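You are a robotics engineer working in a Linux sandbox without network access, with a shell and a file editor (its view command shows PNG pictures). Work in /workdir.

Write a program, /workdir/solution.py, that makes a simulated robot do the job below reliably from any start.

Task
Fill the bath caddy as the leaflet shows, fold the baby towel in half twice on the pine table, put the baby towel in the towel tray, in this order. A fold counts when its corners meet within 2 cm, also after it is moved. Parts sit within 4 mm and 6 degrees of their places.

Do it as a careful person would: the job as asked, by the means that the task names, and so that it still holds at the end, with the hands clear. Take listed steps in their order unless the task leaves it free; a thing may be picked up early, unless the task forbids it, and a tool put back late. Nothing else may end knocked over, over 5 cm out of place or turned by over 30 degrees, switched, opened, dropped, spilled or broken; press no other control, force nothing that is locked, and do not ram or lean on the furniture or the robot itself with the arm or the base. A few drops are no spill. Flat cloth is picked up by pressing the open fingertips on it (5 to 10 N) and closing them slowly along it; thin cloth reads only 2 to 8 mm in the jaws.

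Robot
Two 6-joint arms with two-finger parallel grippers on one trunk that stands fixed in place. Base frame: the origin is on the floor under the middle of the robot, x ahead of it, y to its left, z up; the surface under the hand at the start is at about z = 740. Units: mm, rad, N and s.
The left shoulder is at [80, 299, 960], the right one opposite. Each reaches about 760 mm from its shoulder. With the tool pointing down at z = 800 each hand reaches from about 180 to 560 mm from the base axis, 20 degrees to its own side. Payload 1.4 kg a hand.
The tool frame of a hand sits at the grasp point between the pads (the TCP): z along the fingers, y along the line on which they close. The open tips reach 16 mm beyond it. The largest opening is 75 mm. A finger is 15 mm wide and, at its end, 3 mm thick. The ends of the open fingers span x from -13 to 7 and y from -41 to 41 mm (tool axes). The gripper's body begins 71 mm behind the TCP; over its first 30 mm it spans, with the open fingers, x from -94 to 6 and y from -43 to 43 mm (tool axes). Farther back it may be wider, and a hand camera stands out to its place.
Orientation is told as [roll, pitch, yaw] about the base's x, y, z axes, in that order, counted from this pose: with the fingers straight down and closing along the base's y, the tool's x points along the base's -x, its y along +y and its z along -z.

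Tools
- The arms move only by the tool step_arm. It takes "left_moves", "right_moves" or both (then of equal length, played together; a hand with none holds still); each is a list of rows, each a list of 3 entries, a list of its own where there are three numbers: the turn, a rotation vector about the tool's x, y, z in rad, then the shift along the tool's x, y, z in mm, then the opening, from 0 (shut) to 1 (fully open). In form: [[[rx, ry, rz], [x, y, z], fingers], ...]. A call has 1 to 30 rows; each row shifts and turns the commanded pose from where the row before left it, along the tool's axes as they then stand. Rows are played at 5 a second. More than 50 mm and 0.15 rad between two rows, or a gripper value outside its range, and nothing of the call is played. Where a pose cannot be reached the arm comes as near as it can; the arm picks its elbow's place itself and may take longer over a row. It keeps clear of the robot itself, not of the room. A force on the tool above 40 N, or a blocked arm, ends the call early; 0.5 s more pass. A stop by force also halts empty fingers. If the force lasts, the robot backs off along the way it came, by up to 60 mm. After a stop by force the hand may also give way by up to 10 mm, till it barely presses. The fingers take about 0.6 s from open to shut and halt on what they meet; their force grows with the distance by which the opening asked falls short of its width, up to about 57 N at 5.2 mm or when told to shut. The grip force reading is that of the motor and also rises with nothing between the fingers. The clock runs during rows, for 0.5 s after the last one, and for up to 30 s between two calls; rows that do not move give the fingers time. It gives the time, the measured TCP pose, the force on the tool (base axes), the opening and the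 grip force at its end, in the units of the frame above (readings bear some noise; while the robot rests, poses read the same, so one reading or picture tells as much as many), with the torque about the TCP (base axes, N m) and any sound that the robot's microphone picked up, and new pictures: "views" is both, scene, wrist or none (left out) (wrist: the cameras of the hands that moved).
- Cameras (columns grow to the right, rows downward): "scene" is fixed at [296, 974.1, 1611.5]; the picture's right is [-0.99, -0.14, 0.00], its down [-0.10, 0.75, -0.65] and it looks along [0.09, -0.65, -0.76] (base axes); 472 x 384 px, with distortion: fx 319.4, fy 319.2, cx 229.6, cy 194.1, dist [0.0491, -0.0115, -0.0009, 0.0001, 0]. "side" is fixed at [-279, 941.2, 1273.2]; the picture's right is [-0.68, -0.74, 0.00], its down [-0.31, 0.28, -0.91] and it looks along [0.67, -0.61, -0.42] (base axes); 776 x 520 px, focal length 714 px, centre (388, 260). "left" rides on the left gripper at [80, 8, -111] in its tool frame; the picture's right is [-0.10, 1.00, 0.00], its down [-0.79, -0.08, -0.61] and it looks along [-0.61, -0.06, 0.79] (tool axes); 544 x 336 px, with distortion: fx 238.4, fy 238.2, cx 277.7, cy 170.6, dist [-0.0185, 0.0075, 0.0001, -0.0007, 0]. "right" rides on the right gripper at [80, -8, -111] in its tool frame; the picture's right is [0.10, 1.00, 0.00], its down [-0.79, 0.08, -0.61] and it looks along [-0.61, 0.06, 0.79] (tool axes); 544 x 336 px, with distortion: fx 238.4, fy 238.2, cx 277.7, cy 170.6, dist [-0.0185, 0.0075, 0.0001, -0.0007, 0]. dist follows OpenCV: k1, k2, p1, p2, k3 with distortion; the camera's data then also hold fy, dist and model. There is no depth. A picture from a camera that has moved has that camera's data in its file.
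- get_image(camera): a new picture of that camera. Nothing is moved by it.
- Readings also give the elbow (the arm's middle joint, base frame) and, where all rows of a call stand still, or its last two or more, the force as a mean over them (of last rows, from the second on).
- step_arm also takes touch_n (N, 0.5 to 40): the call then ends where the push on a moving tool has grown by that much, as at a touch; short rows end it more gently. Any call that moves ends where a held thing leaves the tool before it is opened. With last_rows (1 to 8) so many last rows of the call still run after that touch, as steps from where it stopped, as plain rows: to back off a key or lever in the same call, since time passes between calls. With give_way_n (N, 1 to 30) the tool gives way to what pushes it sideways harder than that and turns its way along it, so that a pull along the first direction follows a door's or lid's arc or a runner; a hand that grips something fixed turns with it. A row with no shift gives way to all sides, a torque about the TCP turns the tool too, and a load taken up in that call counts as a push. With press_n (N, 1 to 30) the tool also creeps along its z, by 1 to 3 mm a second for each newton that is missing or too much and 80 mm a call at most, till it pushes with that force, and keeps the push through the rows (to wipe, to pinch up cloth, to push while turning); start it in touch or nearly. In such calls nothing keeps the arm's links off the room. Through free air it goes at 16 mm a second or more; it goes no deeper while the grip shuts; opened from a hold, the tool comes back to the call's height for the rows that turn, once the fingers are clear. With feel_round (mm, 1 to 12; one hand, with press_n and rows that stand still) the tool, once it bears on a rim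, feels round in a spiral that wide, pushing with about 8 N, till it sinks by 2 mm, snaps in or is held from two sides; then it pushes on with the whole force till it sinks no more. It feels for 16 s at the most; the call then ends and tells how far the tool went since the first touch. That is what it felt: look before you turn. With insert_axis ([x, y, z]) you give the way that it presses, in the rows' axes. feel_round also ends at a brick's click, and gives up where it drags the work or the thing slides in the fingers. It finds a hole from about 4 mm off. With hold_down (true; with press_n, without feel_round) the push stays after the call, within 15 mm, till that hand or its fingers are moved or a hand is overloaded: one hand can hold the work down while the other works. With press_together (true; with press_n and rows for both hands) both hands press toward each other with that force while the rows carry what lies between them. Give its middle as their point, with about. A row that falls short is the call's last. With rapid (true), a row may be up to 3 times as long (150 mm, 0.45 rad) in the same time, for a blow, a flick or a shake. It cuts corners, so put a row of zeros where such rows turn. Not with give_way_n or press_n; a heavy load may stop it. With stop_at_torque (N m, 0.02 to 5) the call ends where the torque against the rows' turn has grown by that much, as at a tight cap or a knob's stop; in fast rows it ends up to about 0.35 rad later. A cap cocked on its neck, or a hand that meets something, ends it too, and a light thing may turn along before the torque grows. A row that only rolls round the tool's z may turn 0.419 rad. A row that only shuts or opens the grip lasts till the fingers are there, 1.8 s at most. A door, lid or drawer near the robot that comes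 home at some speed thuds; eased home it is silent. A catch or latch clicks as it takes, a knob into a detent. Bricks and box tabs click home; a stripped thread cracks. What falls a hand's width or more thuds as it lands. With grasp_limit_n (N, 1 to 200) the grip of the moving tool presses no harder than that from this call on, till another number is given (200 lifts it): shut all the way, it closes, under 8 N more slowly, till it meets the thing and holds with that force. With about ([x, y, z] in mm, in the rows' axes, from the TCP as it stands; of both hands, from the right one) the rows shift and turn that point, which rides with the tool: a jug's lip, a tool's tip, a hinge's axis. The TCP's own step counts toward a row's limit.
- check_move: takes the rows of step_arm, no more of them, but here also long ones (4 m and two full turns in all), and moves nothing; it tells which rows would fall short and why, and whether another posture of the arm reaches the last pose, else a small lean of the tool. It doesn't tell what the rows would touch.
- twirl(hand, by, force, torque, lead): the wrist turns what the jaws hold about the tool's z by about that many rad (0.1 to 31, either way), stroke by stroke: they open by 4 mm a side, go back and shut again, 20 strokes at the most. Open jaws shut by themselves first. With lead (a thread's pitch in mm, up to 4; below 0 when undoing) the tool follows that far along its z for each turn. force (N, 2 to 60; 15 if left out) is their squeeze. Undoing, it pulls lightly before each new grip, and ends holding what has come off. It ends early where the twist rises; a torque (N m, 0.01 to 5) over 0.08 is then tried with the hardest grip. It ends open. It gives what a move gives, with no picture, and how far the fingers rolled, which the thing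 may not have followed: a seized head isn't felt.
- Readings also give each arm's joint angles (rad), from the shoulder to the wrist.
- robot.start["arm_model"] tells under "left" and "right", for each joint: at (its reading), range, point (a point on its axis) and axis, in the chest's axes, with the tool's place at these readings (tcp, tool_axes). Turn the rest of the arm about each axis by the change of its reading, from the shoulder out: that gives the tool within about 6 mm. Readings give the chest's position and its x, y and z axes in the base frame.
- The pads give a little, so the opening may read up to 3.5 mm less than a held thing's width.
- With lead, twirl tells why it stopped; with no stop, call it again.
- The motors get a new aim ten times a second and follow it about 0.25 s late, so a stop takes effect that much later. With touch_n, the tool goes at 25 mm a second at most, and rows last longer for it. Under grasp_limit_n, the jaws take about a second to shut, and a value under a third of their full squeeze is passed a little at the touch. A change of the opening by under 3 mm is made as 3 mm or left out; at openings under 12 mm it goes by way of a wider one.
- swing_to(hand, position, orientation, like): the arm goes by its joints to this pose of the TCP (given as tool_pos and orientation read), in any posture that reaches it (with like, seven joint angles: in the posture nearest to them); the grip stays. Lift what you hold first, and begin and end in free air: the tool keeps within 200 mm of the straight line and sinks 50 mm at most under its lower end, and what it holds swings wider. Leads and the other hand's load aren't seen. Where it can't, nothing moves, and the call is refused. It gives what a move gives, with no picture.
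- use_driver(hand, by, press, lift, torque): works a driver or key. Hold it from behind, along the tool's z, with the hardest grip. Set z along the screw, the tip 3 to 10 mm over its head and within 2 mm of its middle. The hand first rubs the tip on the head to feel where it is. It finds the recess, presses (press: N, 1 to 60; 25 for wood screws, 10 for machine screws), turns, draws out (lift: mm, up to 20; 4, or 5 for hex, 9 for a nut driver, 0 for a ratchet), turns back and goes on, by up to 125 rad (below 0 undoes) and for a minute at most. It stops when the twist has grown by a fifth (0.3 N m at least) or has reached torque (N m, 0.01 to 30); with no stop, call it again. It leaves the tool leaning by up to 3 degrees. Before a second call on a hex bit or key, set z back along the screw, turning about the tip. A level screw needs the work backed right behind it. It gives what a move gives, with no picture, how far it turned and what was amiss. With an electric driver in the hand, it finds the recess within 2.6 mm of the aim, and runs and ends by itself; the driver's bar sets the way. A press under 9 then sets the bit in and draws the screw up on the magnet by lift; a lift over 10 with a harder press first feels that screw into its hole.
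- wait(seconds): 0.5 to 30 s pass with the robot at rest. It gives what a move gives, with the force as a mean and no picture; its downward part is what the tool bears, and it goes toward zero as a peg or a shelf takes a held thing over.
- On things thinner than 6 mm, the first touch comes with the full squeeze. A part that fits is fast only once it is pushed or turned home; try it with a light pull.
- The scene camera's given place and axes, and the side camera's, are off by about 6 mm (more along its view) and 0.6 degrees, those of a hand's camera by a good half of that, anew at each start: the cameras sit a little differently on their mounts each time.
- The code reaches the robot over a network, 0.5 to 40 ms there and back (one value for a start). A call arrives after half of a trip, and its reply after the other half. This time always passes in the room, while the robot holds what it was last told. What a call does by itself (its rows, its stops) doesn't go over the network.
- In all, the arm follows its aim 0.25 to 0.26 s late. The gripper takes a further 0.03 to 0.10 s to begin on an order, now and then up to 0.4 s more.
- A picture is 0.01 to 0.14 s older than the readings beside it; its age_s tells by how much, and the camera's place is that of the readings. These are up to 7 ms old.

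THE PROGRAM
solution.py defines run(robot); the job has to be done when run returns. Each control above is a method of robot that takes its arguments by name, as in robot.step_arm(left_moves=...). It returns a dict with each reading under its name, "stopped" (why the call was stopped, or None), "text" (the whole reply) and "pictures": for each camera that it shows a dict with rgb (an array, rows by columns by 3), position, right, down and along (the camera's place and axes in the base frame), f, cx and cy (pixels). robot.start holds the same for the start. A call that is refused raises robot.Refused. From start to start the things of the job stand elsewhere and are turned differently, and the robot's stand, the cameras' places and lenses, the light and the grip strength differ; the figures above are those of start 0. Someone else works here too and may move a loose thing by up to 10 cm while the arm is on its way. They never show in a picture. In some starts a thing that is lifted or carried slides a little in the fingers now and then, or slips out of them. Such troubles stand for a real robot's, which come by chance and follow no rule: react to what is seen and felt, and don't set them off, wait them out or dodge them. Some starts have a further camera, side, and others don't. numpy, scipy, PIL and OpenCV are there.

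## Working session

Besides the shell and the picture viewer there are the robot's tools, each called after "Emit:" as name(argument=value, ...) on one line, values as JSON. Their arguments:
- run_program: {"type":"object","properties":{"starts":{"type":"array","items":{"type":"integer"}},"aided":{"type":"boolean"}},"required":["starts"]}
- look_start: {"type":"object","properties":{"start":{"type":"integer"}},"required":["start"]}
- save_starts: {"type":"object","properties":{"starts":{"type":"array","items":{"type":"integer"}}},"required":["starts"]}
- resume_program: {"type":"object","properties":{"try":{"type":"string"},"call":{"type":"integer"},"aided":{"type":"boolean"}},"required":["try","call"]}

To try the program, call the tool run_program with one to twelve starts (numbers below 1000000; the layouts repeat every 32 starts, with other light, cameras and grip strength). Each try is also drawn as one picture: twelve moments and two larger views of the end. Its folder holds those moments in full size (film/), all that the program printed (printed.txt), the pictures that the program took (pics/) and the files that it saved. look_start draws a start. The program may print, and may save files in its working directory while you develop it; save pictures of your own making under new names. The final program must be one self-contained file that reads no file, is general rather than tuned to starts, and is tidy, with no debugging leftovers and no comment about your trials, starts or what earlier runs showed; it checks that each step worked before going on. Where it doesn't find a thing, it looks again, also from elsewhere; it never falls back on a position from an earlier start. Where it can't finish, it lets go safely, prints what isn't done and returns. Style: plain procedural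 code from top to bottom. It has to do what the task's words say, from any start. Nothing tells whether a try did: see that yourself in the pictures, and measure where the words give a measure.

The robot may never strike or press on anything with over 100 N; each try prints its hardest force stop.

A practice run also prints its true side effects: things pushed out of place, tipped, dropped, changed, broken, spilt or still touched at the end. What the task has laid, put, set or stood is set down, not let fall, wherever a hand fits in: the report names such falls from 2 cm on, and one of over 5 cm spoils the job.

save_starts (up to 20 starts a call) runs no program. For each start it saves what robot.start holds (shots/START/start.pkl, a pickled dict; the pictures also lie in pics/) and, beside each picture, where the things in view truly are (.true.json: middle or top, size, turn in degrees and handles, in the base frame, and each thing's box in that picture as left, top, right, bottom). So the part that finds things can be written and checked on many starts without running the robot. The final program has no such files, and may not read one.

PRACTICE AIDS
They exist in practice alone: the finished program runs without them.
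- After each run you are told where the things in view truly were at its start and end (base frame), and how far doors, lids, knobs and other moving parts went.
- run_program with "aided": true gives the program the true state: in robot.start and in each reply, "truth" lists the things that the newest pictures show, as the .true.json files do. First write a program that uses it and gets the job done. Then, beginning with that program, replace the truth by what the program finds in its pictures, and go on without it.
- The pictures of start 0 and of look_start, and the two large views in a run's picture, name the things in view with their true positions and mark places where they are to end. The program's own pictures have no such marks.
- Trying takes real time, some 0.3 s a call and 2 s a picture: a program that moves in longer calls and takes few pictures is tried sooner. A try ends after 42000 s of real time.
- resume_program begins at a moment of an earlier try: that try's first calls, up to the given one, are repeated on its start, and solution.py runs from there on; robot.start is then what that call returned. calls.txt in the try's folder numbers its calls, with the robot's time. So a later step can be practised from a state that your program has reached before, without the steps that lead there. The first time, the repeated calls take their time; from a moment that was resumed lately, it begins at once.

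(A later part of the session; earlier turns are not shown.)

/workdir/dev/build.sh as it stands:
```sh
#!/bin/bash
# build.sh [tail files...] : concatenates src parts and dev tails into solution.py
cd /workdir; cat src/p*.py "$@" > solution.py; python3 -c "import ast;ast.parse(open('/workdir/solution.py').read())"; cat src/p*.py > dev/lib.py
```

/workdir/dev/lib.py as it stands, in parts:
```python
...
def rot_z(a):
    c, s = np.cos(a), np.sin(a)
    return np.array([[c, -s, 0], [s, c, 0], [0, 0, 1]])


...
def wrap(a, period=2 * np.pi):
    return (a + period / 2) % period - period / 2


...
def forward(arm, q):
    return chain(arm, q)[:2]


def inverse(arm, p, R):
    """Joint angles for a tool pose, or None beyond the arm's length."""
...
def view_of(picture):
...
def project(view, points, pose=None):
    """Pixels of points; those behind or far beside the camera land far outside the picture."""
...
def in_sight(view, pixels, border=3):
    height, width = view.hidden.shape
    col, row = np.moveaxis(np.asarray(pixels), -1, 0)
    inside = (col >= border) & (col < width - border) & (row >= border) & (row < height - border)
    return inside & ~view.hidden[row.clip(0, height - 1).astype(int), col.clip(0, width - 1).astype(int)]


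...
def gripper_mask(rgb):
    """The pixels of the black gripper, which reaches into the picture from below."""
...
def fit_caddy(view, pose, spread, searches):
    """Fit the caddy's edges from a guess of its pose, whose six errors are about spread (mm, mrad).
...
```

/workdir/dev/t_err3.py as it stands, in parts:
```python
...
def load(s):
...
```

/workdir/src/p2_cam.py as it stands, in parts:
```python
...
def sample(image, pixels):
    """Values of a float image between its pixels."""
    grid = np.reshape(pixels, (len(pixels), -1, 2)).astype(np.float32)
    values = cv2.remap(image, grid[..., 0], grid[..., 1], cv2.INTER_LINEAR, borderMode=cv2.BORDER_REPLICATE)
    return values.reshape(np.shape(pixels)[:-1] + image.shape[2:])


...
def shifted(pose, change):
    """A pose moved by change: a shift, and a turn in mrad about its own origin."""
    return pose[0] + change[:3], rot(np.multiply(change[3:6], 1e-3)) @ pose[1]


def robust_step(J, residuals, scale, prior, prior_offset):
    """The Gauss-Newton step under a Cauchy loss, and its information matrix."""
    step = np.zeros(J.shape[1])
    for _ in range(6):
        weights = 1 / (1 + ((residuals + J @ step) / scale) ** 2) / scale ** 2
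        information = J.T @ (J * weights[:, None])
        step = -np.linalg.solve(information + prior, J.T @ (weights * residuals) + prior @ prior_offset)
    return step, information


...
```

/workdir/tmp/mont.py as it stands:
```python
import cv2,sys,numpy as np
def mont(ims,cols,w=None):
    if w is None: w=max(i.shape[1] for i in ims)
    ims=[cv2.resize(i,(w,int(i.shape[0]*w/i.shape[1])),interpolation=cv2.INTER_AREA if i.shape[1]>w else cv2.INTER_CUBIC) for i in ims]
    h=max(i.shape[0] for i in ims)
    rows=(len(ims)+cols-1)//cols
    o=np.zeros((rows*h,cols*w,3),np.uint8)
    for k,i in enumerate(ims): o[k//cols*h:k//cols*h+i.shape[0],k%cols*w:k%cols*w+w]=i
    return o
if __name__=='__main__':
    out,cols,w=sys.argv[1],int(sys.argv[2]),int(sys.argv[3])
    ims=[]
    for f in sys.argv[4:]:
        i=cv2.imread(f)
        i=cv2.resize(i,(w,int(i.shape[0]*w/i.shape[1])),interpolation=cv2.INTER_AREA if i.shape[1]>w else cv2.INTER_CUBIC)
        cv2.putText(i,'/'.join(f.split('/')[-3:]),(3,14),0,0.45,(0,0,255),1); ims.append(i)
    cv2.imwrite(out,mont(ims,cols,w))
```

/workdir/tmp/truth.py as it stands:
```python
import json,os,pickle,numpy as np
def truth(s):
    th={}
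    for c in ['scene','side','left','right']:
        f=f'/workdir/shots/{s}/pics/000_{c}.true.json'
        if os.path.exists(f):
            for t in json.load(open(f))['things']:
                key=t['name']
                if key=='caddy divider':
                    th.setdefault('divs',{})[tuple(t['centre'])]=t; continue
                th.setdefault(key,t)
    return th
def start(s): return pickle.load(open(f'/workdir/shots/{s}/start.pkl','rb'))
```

View /workdir/tmp/a.png

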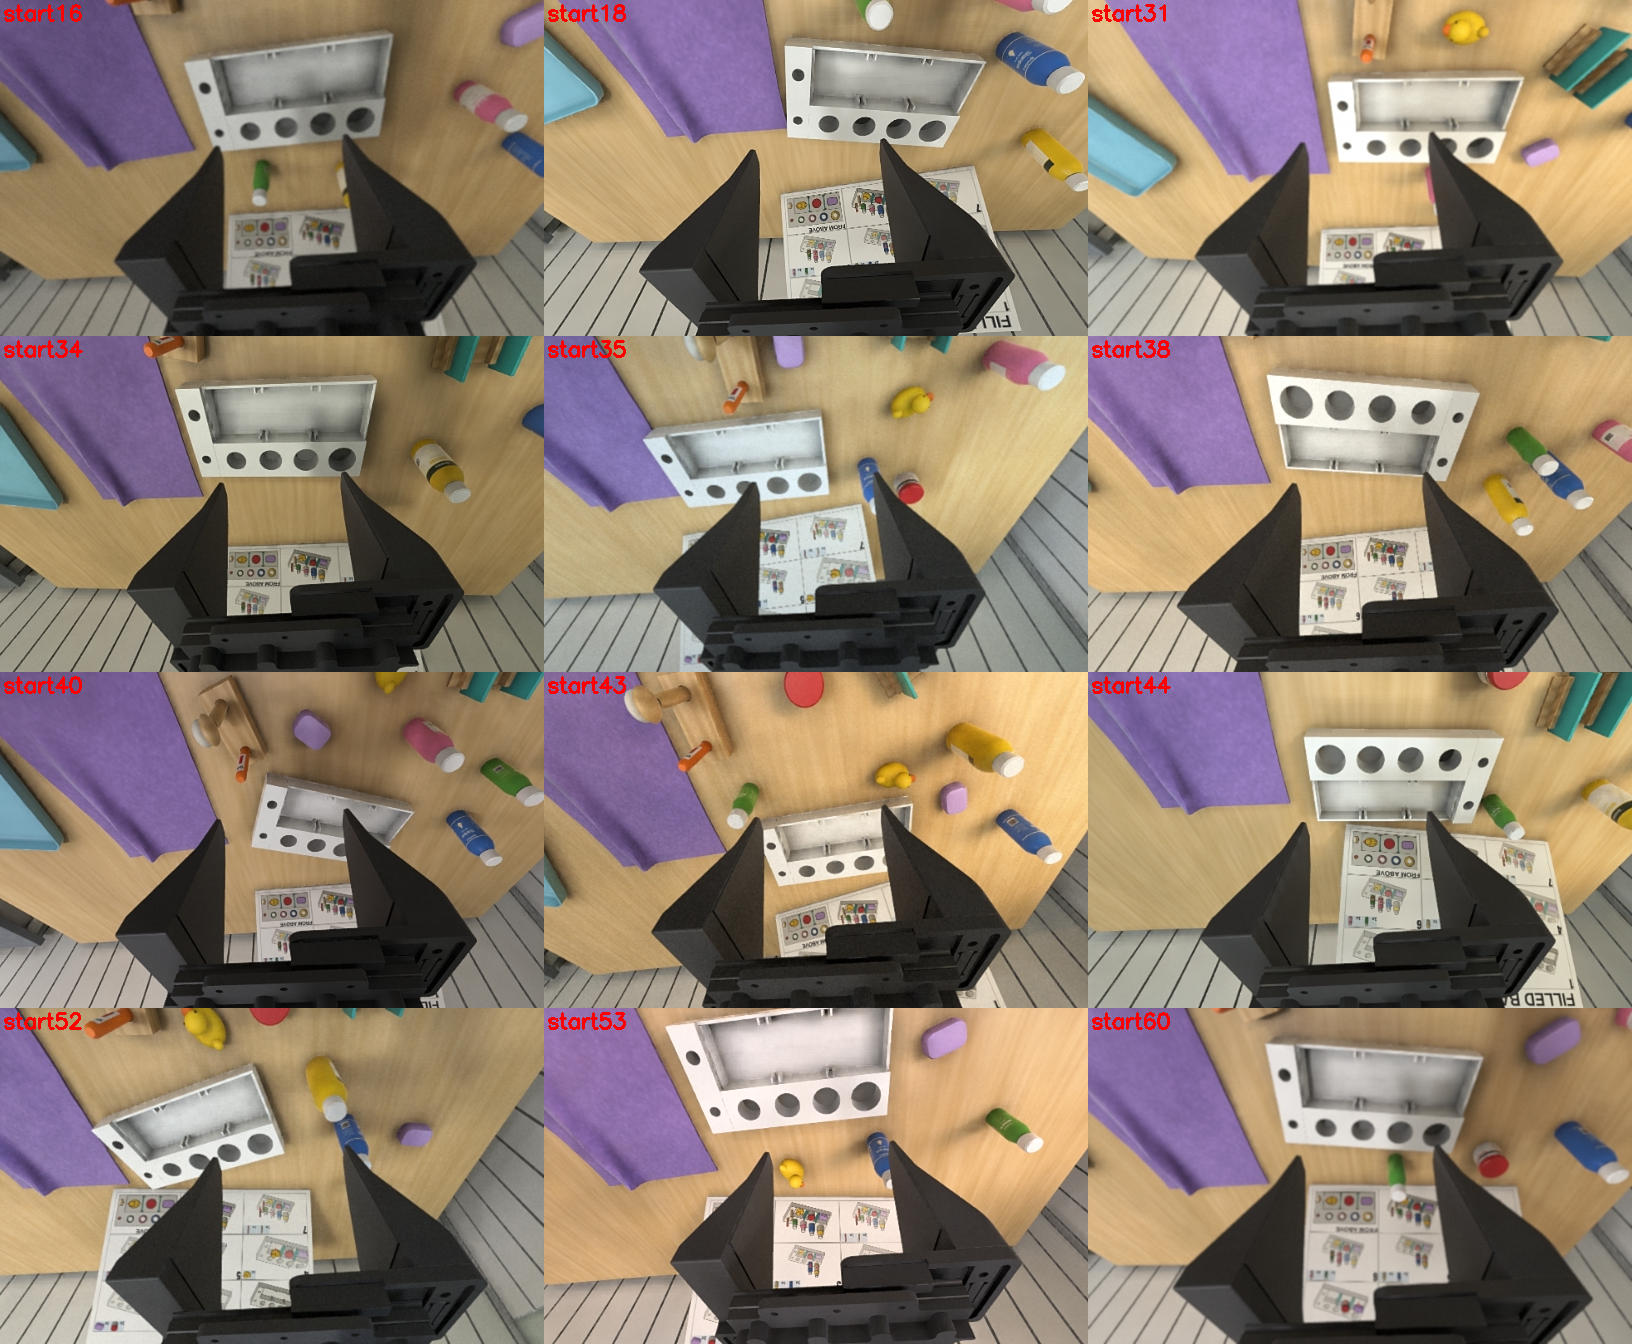

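```bash
cd /workdir; cat > tmp/data.py <<'E'
import sys,pickle,glob,json,cv2,numpy as np,os
sys.path[:0]=['/workdir/tmp','/workdir/dev']
from lib import *
from truth import truth,start
np.set_printoptions(precision=2,suppress=True,linewidth=200)
NAME={'yellow':'bath foam bottle','blue':'shampoo bottle','pink':'body milk bottle','green':'massage oil bottle','soap':'baby soap','jar':'cream jar','duck':'little duck','brush':'baby hairbrush','thermometer':'bath thermometer'}
def unpack(d):
    d=dict(d);d['rgb']=cv2.imdecode(d['rgb'],1);d['hidden']=cv2.imdecode(d['hidden'],0)>0;return Record(**d)
def pack(v):
    d={k:x for k,x in vars(v).items() if k in('rgb','hidden','p','R','focal','centre','dist','tool','angles')};d['rgb']=cv2.imencode('.png',v.rgb)[1];d['hidden']=cv2.imencode('.png',v.hidden.astype(np.uint8))[1];return d
def pose_of(t,name=''):
    R=rot_z(np.radians(t['yaw']));p=np.array([*t['centre'][:2],t['foot_top_z'][0]],float)
    if 'hairbrush' in t['name']: p-=R[:,0]*3
    return p,R
def poses(s):
    T=truth(s%32);o={k:pose_of(T[n]) for k,n in NAME.items() if n in T}
    for i,d in enumerate(T['divs'].values()): o['divider%d'%i]=pose_of(d)
    o['caddy']=pose_of(T['bath caddy']);return o
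def pic(f):
    j=json.load(open(f[:-4]+'.json'));j['rgb']=cv2.imread(f)[...,::-1];return view_of(j)
def hand_views(s):
    f='/workdir/tmp/hv%d.pkl'%s
    if not os.path.exists(f):
        d='/workdir/runs/044_start%d'%s;st=pickle.load(open(glob.glob(d+'/state*.pkl')[0],'rb'));L=Record(**st[0][0]);cad=st[1];out=[]
        for g in sorted(glob.glob(d+'/pics/*_left.png'))[1:10]:
            v=pic(g);v.hidden=gripper_mask(v.rgb);R=v.R@L.given_mount[1].T;p=v.p-R@L.given_mount[0]
            q=inverse(L,p+L.shift,R)
            if q is None: continue
            p,R=forward(L,q+L.offsets);v.p,v.R=p+R@L.mount[0],R@L.mount[1];v.tool=(p,R)
            (pc,Rc),sh,n,_=fit_caddy(v,cad,[4,4,4,8,8,8],(8,6,4,2,2))
            if sh>.7:
                T=cad[1]@Rc.T;v.p,v.R=cad[0]+T@(v.p-pc),T@v.R;out.append(pack(v))
        V=pickle.load(open(d+'/views.pkl','rb'))[0];out+=[V[k] for k in V if k[0]=='s']
        pickle.dump(out,open(f,'wb'))
    return [unpack(d) for d in pickle.load(open(f,'rb'))]
STARTS=[34,35,38,40,43,44,16,18,52,53,60,31]
E
cat > tmp/z3.py <<'E'
from data import *
PT={'yellow':(0,0,98),'blue':(0,0,60),'pink':(0,0,85),'green':(0,0,55),'soap':(0,0,14),'jar':(0,0,46),'duck':(0,0,20),'brush':(0,0,60),'thermometer':(0,0,96),'divider0':(0,0,36),'caddy':(116,0,40),'towel':None}
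S={k:[] for k in PT};S['table']=[]
for s in STARTS:
    P=poses(s);tw=truth(s%32)['baby towel']['centre']
    for v in hand_views(s):
        im=cv2.GaussianBlur(v.rgb,(0,0),.8).astype(np.float32);h=cv2.cvtColor(im/255,cv2.COLOR_RGB2HSV)
        m=(h[...,0]>20)&(h[...,0]<50)&(h[...,1]>.25)&(h[...,1]<.65)&~v.hidden&(h[...,2]>.25);tab=np.median(im[m],0)
        h=cv2.cvtColor(im*np.float32([.8,.63,.42]/tab),cv2.COLOR_RGB2HSV)
        S['table']+=list(h[m][::3000])
        for k,q in PT.items():
            if q is None: w=np.array(tw,float)
            elif k in P: w=P[k][0]+P[k][1]@q
            else: continue
            if k=='yellow' or k=='pink': w=w+np.r_[(v.p-w)[:2]/np.linalg.norm((v.p-w)[:2]),0]*15
            px=project(v,w)
            if in_sight(v,px,4)[0] and (w-v.p)@v.R[:,2]>0: S[k].append(h[int(px[0,1]+.5),int(px[0,0]+.5)])
    print(s,tab,end=' ')
print()
for k,a in S.items():
    a=np.array(a)
    if k=='jar':a[:,0]=wrap(a[:,0],360)
    print('%-12s'%k,len(a),*[np.percentile(a[:,i],[3,15,50,85,97]) for i in range(3)])
E
cd tmp; time python3 z3.py
```

```text
34 [168. 142.  95.] 35 [186. 168. 124.] 38 [199. 165. 115.] 40 [169. 140. 103.] 43 [228. 184. 126.] 44 [212. 182. 129.] 16 [145. 122.  84.] 18 [172. 145. 100.] 52 [166. 143. 102.] 53 [221. 176. 125.] 60 [179. 145. 103.] 31 [206. 173. 119.] 
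yellow       37 [40.29 40.97 42.43 43.42 44.27] [0.73 0.76 0.82 0.88 0.89] [0.58 0.64 0.83 0.91 0.98]
blue         42 [214.52 215.95 217.31 218.76 222.85] [0.13 0.27 0.46 0.58 0.6 ] [0.42 0.47 0.52 0.59 0.62]
pink         40 [348.04 348.91 350.05 352.32 354.02] [0.48 0.5  0.51 0.52 0.53] [0.6  0.69 0.81 0.86 0.91]
green        59 [37.38 87.93 94.76 98.15 99.67] [0.2  0.58 0.61 0.66 0.68] [0.4  0.42 0.48 0.55 0.79]
soap         33 [ 30.48 295.57 308.38 323.51 325.9 ] [0.19 0.2  0.22 0.24 0.26] [0.6  0.66 0.74 0.83 0.89]
jar          38 [0.6  1.04 1.82 2.65 5.15] [0.58 0.65 0.72 0.76 0.77] [0.63 0.7  0.82 0.88 0.92]
duck         45 [40.85 41.82 42.95 44.83 46.88] [0.77 0.8  0.82 0.86 0.9 ] [0.6  0.68 0.87 0.98 1.04]
brush        46 [30.24 30.52 31.37 32.17 33.37] [0.55 0.58 0.62 0.65 0.67] [0.44 0.48 0.57 0.68 0.77]
thermometer  67 [18.25 19.48 21.27 22.22 22.69] [0.64 0.77 0.85 0.87 0.88] [0.56 0.63 0.77 0.97 1.05]
divider0     20 [163.26 163.79 168.18 170.93 172.8 ] [0.51 0.53 0.6  0.66 0.68] [0.31 0.35 0.39 0.42 0.48]
caddy        96 [25.6  28.9  33.18 36.69 39.68] [0.09 0.11 0.14 0.17 0.19] [0.83 0.91 0.97 1.07 1.13]
towel        63 [273.19 277.19 284.87 291.51 300.45] [0.21 0.22 0.28 0.32 0.35] [0.56 0.6  0.64 0.7  0.75]
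table        2194 [28.85 31.71 32.99 33.99 35.56] [0.36 0.43 0.47 0.51 0.56] [0.47 0.63 0.8  0.88 0.95]
real	0m6.818s
user	0m6.676s
sys	0m0.432s
```

```bash
cd /workdir; cat > src/p3_see.py <<'E'

# ------------------------------------------------------------ seeing things
# A thing is a list of convex parts, each with its corner points and its colours.

WOOD = np.float32([0.8, 0.675, 0.49])
HUES = {"yellow": (49, 9, 0.62), "orange": (21, 9, 0.66), "red": (0, 9, 0.52), "pink": (341, 11, 0.34),
        "lilac": (272, 28, 0.16), "blue": (216, 11, 0.42), "sky": (196, 14, 0.25), "teal": (176, 16, 0.45),
        "green": (108, 24, 0.42), "beech": (32, 7, 0.47), "pine": (35, 9, 0.24)}


def ramp(values, middle, width):
    return np.clip((values - middle) / width + 0.5, 0, 1)


def balance(view):
    """Give the view its picture with the light and the colour cast taken out, judged by the table's wood."""
    soft = cv2.GaussianBlur(view.rgb.astype(np.float32), (0, 0), 0.6) / 255
    hue, saturation, value = cv2.split(cv2.cvtColor(soft, cv2.COLOR_RGB2HSV))
    wood = (hue > 22) & (hue < 48) & (saturation > 0.25) & (saturation < 0.62) & (value > 0.25) & ~view.hidden
    wood &= value > 0.8 * np.percentile(value[wood], 60) if wood.sum() > 500 else False
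    view.image = soft * (WOOD / np.median(soft[wood], 0) if wood.any() else 1)
    view.hsv, view.maps = cv2.split(cv2.cvtColor(view.image, cv2.COLOR_RGB2HSV)), {}
    return view


def colour_map(view, colours):
    """How much each pixel has the first of some colours; the others count half."""
    if colours not in view.maps:
        hue, saturation, value = view.hsv
        if " " in colours:
            first, other = colours.split(" ", 1)
            chart = np.maximum(colour_map(view, first), 0.5 * colour_map(view, other))
        elif colours == "white":
            chart = ramp(-saturation, -0.2, 0.1) * ramp(value, 0.42, 0.15)
        else:
            middle, width, least = HUES[colours]
            chart = ramp(-np.abs(wrap(hue - middle, 360)), -width, 6) * ramp(saturation, least, 0.12) * ramp(value, 0.14, 0.08)
        view.maps[colours] = chart.astype(np.float32)
    return view.maps[colours]


def turned(*rings, sides=28):
    """The corner points of a turned shape with these (height, radius) rings."""
    angles = np.linspace(0, 2 * np.pi, sides, endpoint=False)
    return np.array([[r * np.cos(a), r * np.sin(a), z] for z, r in rings for a in angles]) * [1.003, 1.003, 1]


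def oval(centre, radii):
    angles = np.linspace(-np.pi / 2, np.pi / 2, 11)
    return turned(*zip(np.sin(angles), np.cos(angles)), sides=20) * 1.005 * np.array(radii) + centre


def block(length, width, *rings):
    """The corner points of a box with these (height, corner radius, inset) rings."""
    return np.array([[np.sign(np.cos(a)) * (length / 2 - r) + (r - inset) * np.cos(a),
                      np.sign(np.sin(a)) * (width / 2 - r) + (r - inset) * np.sin(a), z]
                     for z, r, inset in rings
                     for a in (np.arange(4)[:, None] * np.pi / 2 + np.linspace(0.01, np.pi / 2 - 0.01, 5)).ravel()])


def placed(points, pose):
    return points @ pose[1].T + pose[0]


def hulls(view, parts, pose):
    """For each part, the corner points that bound it in the picture, and their pixels."""
    found = []
    for points, _ in parts:
        local = (placed(points, pose) - view.p) @ view.R
        order = cv2.convexHull(np.float32(local[:, :2] / np.maximum(local[:, 2:], 1)), returnPoints=False)[:, 0]
        found.append((points[order], project(view, placed(points[order], pose))))
    return found


def silhouette(view, parts, pose, grow=0):
    mask = np.zeros(view.hidden.shape, np.uint8)
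    for _, pixels in hulls(view, parts, pose):
        cv2.fillPoly(mask, [np.int32(pixels * 4)], 1, shift=2)
    return cv2.dilate(mask, np.ones((2 * grow + 1, 2 * grow + 1))) > 0


def outline(view, parts, pose):
    """For each part, points along the edges that it shows, their pixels and the way out of it."""
    rims = hulls(view, parts, pose)
    depths = [np.linalg.norm(placed(points.mean(0), pose) - view.p) for points, _ in parts]
    edges = []
    for k, (points, pixels) in enumerate(rims):
        points, pixels = np.vstack([points, points[:1]]), np.vstack([pixels, pixels[:1]])
        run = np.r_[0, np.cumsum(np.linalg.norm(np.diff(pixels, axis=0), axis=1) + 1e-6)]
        at = np.linspace(0, run[-1], int(np.clip(run[-1] / 2.5, 12, 160)), endpoint=False)
        points, before, after = (np.column_stack([np.interp(at + lead, run, axis, period=run[-1]) for axis in points.T])
                                 for lead in (0, -0.7, 0.7))
        pixels = project(view, placed(points, pose))
        along = project(view, placed(after, pose)) - project(view, placed(before, pose))
        outward = along[:, ::-1] * [1, -1] / (np.linalg.norm(along, axis=1)[:, None] + 1e-9)
        keep = in_sight(view, pixels, 4)
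        for j, (_, other) in enumerate(rims):
            if j != k and (depths[j] < depths[k] or parts[j][1] == parts[k][1]):
                keep &= np.array([cv2.pointPolygonTest(np.float32(other), spot, True) < -0.8 for spot in pixels.tolist()])
        edges.append((points[keep], pixels[keep], outward[keep]))
    return edges


def find_edges(view, colours, pixels, outward, search):
    """How far out from each pixel the picture shows the edge of a part, and how sure that is (0 to 1)."""
    offsets = np.arange(-search - 3, search + 3.01, 0.5)
    spots = pixels[:, None] + offsets[:, None] * outward[:, None]
    along = outward[:, None, ::-1] * [1, -1]
    profiles = sum(sample(view.image, spots + k * along) for k in (-1, 0, 1)) / 3
    change = np.linalg.norm(profiles[:, 7:-3] - profiles[:, 3:-7], axis=2)
    colour = sample(colour_map(view, colours), spots)
    fitting = 0.15 + np.clip(colour[:, :-10] - colour[:, 10:], 0, 0.85)
    worth = np.minimum(change / 0.12, 1) * fitting
    peak = np.zeros(change.shape, bool)
    peak[:, 1:-1] = (change[:, 1:-1] >= change[:, :-2]) & (change[:, 1:-1] > change[:, 2:])
    k = (peak * worth * (1 + change) * (1 - 0.3 * np.abs(offsets[5:-5]) / search)).argmax(1).clip(1, change.shape[1] - 2)
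    i = np.arange(len(k))
    a, b, c = change[i, k - 1], change[i, k], change[i, k + 1]
    return offsets[5 + k] + 0.25 * np.clip((a - c) / (a - 2 * b + c - 1e-6), -1, 1), (peak * worth)[i, k]


def freedom(pose, shifts, turns, frame=None):
    """The ways in which a pose may be wrong: so many mm along and mrad about the axes of a frame."""
    origin, axes = frame or (pose[0], np.eye(3))
    ways = [np.r_[axis * size, 0, 0, 0] for axis, size in zip(axes.T, shifts)]
    return np.array(ways + [size * np.r_[np.cross(axis, pose[0] - origin) * 1e-3, axis] for axis, size in zip(axes.T, turns)]).T


def fit_outline(views, parts, pose, ways, searches=(8, 5, 3, 2, 2)):
    """Fit a thing's outline from a guess of its pose. Gives the pose, the share of the outline
    in sight that the pictures bear out, and the number of points in sight."""
    change = np.zeros(7)
    for search in searches:
        at = shifted(pose, ways @ change[:6])
        rows, gaps, weights = [], [], []
        for view in views:
            for (points, pixels, outward), (_, colours) in zip(outline(view, parts, at), parts):
                if len(points):
                    found, sure = find_edges(view, colours, pixels, outward, search)
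                    rows.append(np.column_stack([((project(view, placed(points, shifted(at, 0.05 * e))) - pixels) * outward).sum(1) / 0.05
                                                 for e in np.eye(6)]) @ ways)
                    gaps.append(0.3 * change[6] - found)
                    weights.append(sure)
        if sum(map(len, gaps)) < 12:
            return pose, 0.0, 0
        gaps, weights = np.concatenate(gaps), np.concatenate(weights)
        J = np.column_stack([np.vstack(rows), np.full(len(gaps), 0.3)])
        step = robust_step(J, gaps, max(search / 3.5, 0.55), np.eye(7), change, weights / 2)[0]
        change += step
    agree = (np.abs(gaps + J @ step) < 1.1) * np.minimum(weights / 0.4, 1)
    return shifted(pose, ways @ change[:6]), agree.mean(), len(agree)
E
python3 - <<'E'
s=open('/workdir/src/p2_cam.py').read()
s=s.replace("def robust_step(J, residuals, scale, prior, prior_offset):","def robust_step(J, residuals, scale, prior, prior_offset, worth=1.0):")
s=s.replace("weights = 1 / (1 + ((residuals","weights = worth / (1 + ((residuals")
open('/workdir/src/p2_cam.py','w').write(s)
E
dev/build.sh; cat > tmp/shapefit.py <<'E'
from data import *
from mont import mont
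def bottle(R,H,col):
    def f(a,r1,r2,r3,cb,cr,cc,fc):
        b=H-cb;a=H-a
        return [(turned((0,R-fc),(fc,R),(a,R),(a+.4*(b-a),R-r1),(a+.75*(b-a),R-r2),(b,r3)),col),(turned((b,cr),(H-cc,cr),(H,cr-cc)),'white')]
    return f,[36,.17*(R-11),.55*(R-11),11,16,12,1.5,1.5]
SH={'yellow':bottle(20,125,'yellow white'),'blue':bottle(18.5,118,'blue'),'pink':bottle(17,108,'pink white'),'green':bottle(15,98,'green'),
'jar':(lambda r,rl,h,c,fc,H:[(turned((h,rl),(H-c,rl),(H,rl-c)),'red'),(turned((0,r-fc),(fc,r),(h,r)),'white')],[22,23,35,1.5,1.5,47]),
'soap':(lambda r,i0,i1,i2,H:[(block(52,36,(0,r,i0),(5,r,i1),(12,r,0),(19,r,i1),(H,r,i2)),'lilac')],[10,2,.5,2,24]),
'duck':(lambda bz,bc,ba,bb,hx,hz,hr,tx,tz,tr,tc,kx,kz,ka,kb:[(oval((0,0,bz),(ba,bb,bc)),'yellow'),(oval((hx,0,hz),(hr,hr,hr)),'yellow'),(oval((tx,0,tz),(tr,tr,tc)),'yellow'),(oval((kx,0,kz),(ka,kb,2.6)),'orange')],[15,16,25.5,19,11,37.5,11.5,-22,26,6,6,24,35,6,6]),
'brush':(lambda r,ht,hz,ha,hb,hc,bx,bz,ba,bb,bc:[(turned((0,r),(ht-8,r),(ht,r-2.5)),'beech'),(oval((0,0,hz),(ha,hb,hc)),'beech'),(oval((bx,0,bz),(ba,bb,bc)),'white')],[7.5,89,104,6,14,16,6,104,7,11,13]),
'thermometer':(lambda r,H,c:[(turned((0,r),(H-c,r),(H-.3*c,r-.3*c),(H,r-c)),'orange')],[6.5,104,4]),
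}
def views_for(name):
    out=[]
    for s in STARTS:
        P=poses(s)
        if name in P: out+=[(balance(v),P[name],P) for v in hand_views(s) if in_sight(v,project(v,P[name][0]+[0,0,20]),12)[0] and (P[name][0]-v.p)@v.R[:,2]>50]
    for s in range(40):
        P=poses(s)
        for c in('side','left','right'):
            f='/workdir/shots/%d/pics/000_%s.png'%(s,c)
            if os.path.exists(f) and name in P:
                v=pic(f)
                if c!='side': v.hidden=gripper_mask(v.rgb)
                if in_sight(v,project(v,P[name][0]+[0,0,20]),12)[0] and v.focal[0]/np.linalg.norm(v.p-P[name][0])>.7 and (P[name][0]-v.p)@v.R[:,2]>50: out.append((balance(v),P[name],P))
    return out
def run(name):
    f,x=SH[name];x=np.array(x,float);x0=x.copy();D=[]
    for v,pose,P in views_for(name):
        if name in('brush','thermometer'): v.hidden=v.hidden|silhouette(v,[(block(44,104,(0,1,0),(32,1,0)),'')],(pose[0]*[1,1,0]+[0,0,740]+pose[1][:,1]*(31 if name=='brush' else -31),pose[1]))&~silhouette(v,[(turned((28,9),(130,9)),'')],pose)
        w=freedom(pose,[8,8,8],[10,10,10] if not hasattr(v,'tool') else [4,4,4],(pose[0],v.R))
        p,sh,n=fit_outline([v],f(*x),pose,w*np.array([1,1,.25,1,1,1]),(12,8,5,3,2))
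        if sh>(.3 if name=='brush' else .5) and n>30: D.append([v,p,pose,sh])
    for it in range(5):
        A=np.diag(np.ones(len(x))/3**2);b=A@(x0-x);parts=f(*x);pp=[f(*(x+.05*e)) for e in np.eye(len(x))];shs=[]
        for d in D:
            v,pose=d[:2];w=freedom(pose,[8,8,2],[4,4,4],(pose[0],v.R));p0=(pose[0]+v.R[:,2]*((d[2][0]-pose[0])@v.R[:,2]),d[2][1])
            pose,sh,n=fit_outline([v],parts,pose if it==0 else p0,w,(4,2,2));d[1]=pose;shs.append(sh)
            J=[];r=[];W=[]
            for k,((pts,px,out),(V,col)) in enumerate(zip(outline(v,parts,pose),parts)):
                if not len(pts): continue
                fo,su=find_edges(v,col,px,out,2);base=project(v,placed(V,pose));sup=(base@out.T).max(0)
                js=[((project(v,placed(q[k][0],pose))@out.T).max(0)-sup)/.05 for q in pp]
                jp=np.column_stack([((project(v,placed(pts,shifted(pose,.05*e)))-px)*out).sum(1)/.05 for e in np.eye(6)])@w
                J.append(np.column_stack(js+[jp,np.full(len(pts),.3)]));r.append(fo);W.append(su/(1+(fo/.6)**2)/.6**2/2)
            if not J: continue
            J,r,W=np.vstack(J),np.concatenate(r),np.concatenate(W);H=J.T@(J*W[:,None]);g=J.T@(W*r);m=len(x)
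            Hn=np.linalg.inv(H[m:,m:]+np.eye(7));A+=H[:m,:m]-H[:m,m:]@Hn@H[m:,:m];b+=g[:m]-H[:m,m:]@Hn@g[m:]
        x+=np.linalg.solve(A,b)*1.3
    print(name,len(D),'share',np.percentile(shs,[10,50,90]),'\n  ',x,'\n  +-',np.sqrt(np.diag(np.linalg.inv(A))))
    D.sort(key=lambda d:-d[0].focal[0]/np.linalg.norm(d[0].p-d[1][0]));ims=[]
    for v,pose,_,sh in D[:12:2]:
        E=outline(v,f(*x),pose);px=np.vstack([e[1] for e in E]);c=(px.min(0)+px.max(0))/2;k=230/(px.max(0)-px.min(0)).max();M=np.array([[k,0,130-c[0]*k],[0,k,130-c[1]*k]])
        J=cv2.warpAffine(v.rgb[...,::-1].copy(),M,(260,260),flags=cv2.INTER_CUBIC)
        for q in px: cv2.circle(J,np.int32((q*k+M[:,2])*4).tolist(),4,(255,0,0),-1,shift=2)
        ims.append(J)
    return ims+[ims[-1]*0]*(6-len(ims))
if __name__=='__main__':
    cv2.imwrite('/workdir/tmp/a.png',mont(sum([run(n) for n in sys.argv[1:]],[]),6))
E
cd tmp; time python3 shapefit.py yellow blue pink green jar; cp a.png b.png;  python3 shapefit.py soap duck brush thermometer
```

```text
yellow 43 share [0.7  0.82 0.92] 
   [40.21  2.3   6.52  9.64 17.62 12.03  1.77  2.23] 
  +- [0.7  0.18 0.36 0.8  0.32 0.07 0.42 0.43]
blue 49 share [0.66 0.84 0.97] 
   [38.38  2.43  5.49  9.69 18.98 12.26  2.73  1.34] 
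  +- [0.65 0.21 0.31 1.9  0.33 0.08 0.42 0.44]
pink 43 share [0.62 0.79 0.93] 
   [39.1   2.22  4.54  9.09 18.32 12.06  2.38  1.72] 
  +- [0.79 0.21 0.45 1.44 0.41 0.08 0.49 0.55]
green 58 share [0.73 0.87 0.98] 
   [44.29  1.02  3.17  9.81 18.97 12.12  2.34  1.47] 
  +- [1.26 0.22 0.44 1.17 0.35 0.06 0.42 0.43]
jar 41 share [0.75 0.84 0.92] 
   [22.21 22.63 33.15  2.42  0.03 44.7 ] 
  +- [0.11 0.08 0.64 0.51 0.76 0.72]
soap 33 share [0.61 0.76 0.91] 
   [12.17  0.52  1.15  1.89 21.55] 
  +- [0.22 0.22 0.19 0.21 0.38]
duck 43 share [0.81 0.94 0.98] 
   [ 13.67  18.44  25.46  18.66  10.98  37.    11.94 -21.34  25.62   5.58   5.65  25.33  34.76   4.88   5.75] 
  +- [1.13 0.23 0.11 0.09 0.12 1.11 0.11 0.32 1.19 0.26 0.79 0.18 1.1  0.21 0.14]
brush 47 share [0.57 0.78 0.92] 
   [  7.24  87.03 103.15   6.23  15.67  15.59   8.54 106.02   7.36  12.94   9.93] 
  +- [0.05 1.15 1.07 0.15 0.08 0.13 0.17 1.14 0.19 0.14 0.64]
thermometer 39 share [0.71 0.81 0.95] 
   [  6.18 104.64   5.07] 
  +- [0.06 1.49 0.71]
real	0m30.347s
user	0m29.876s
sys	0m0.808s
```

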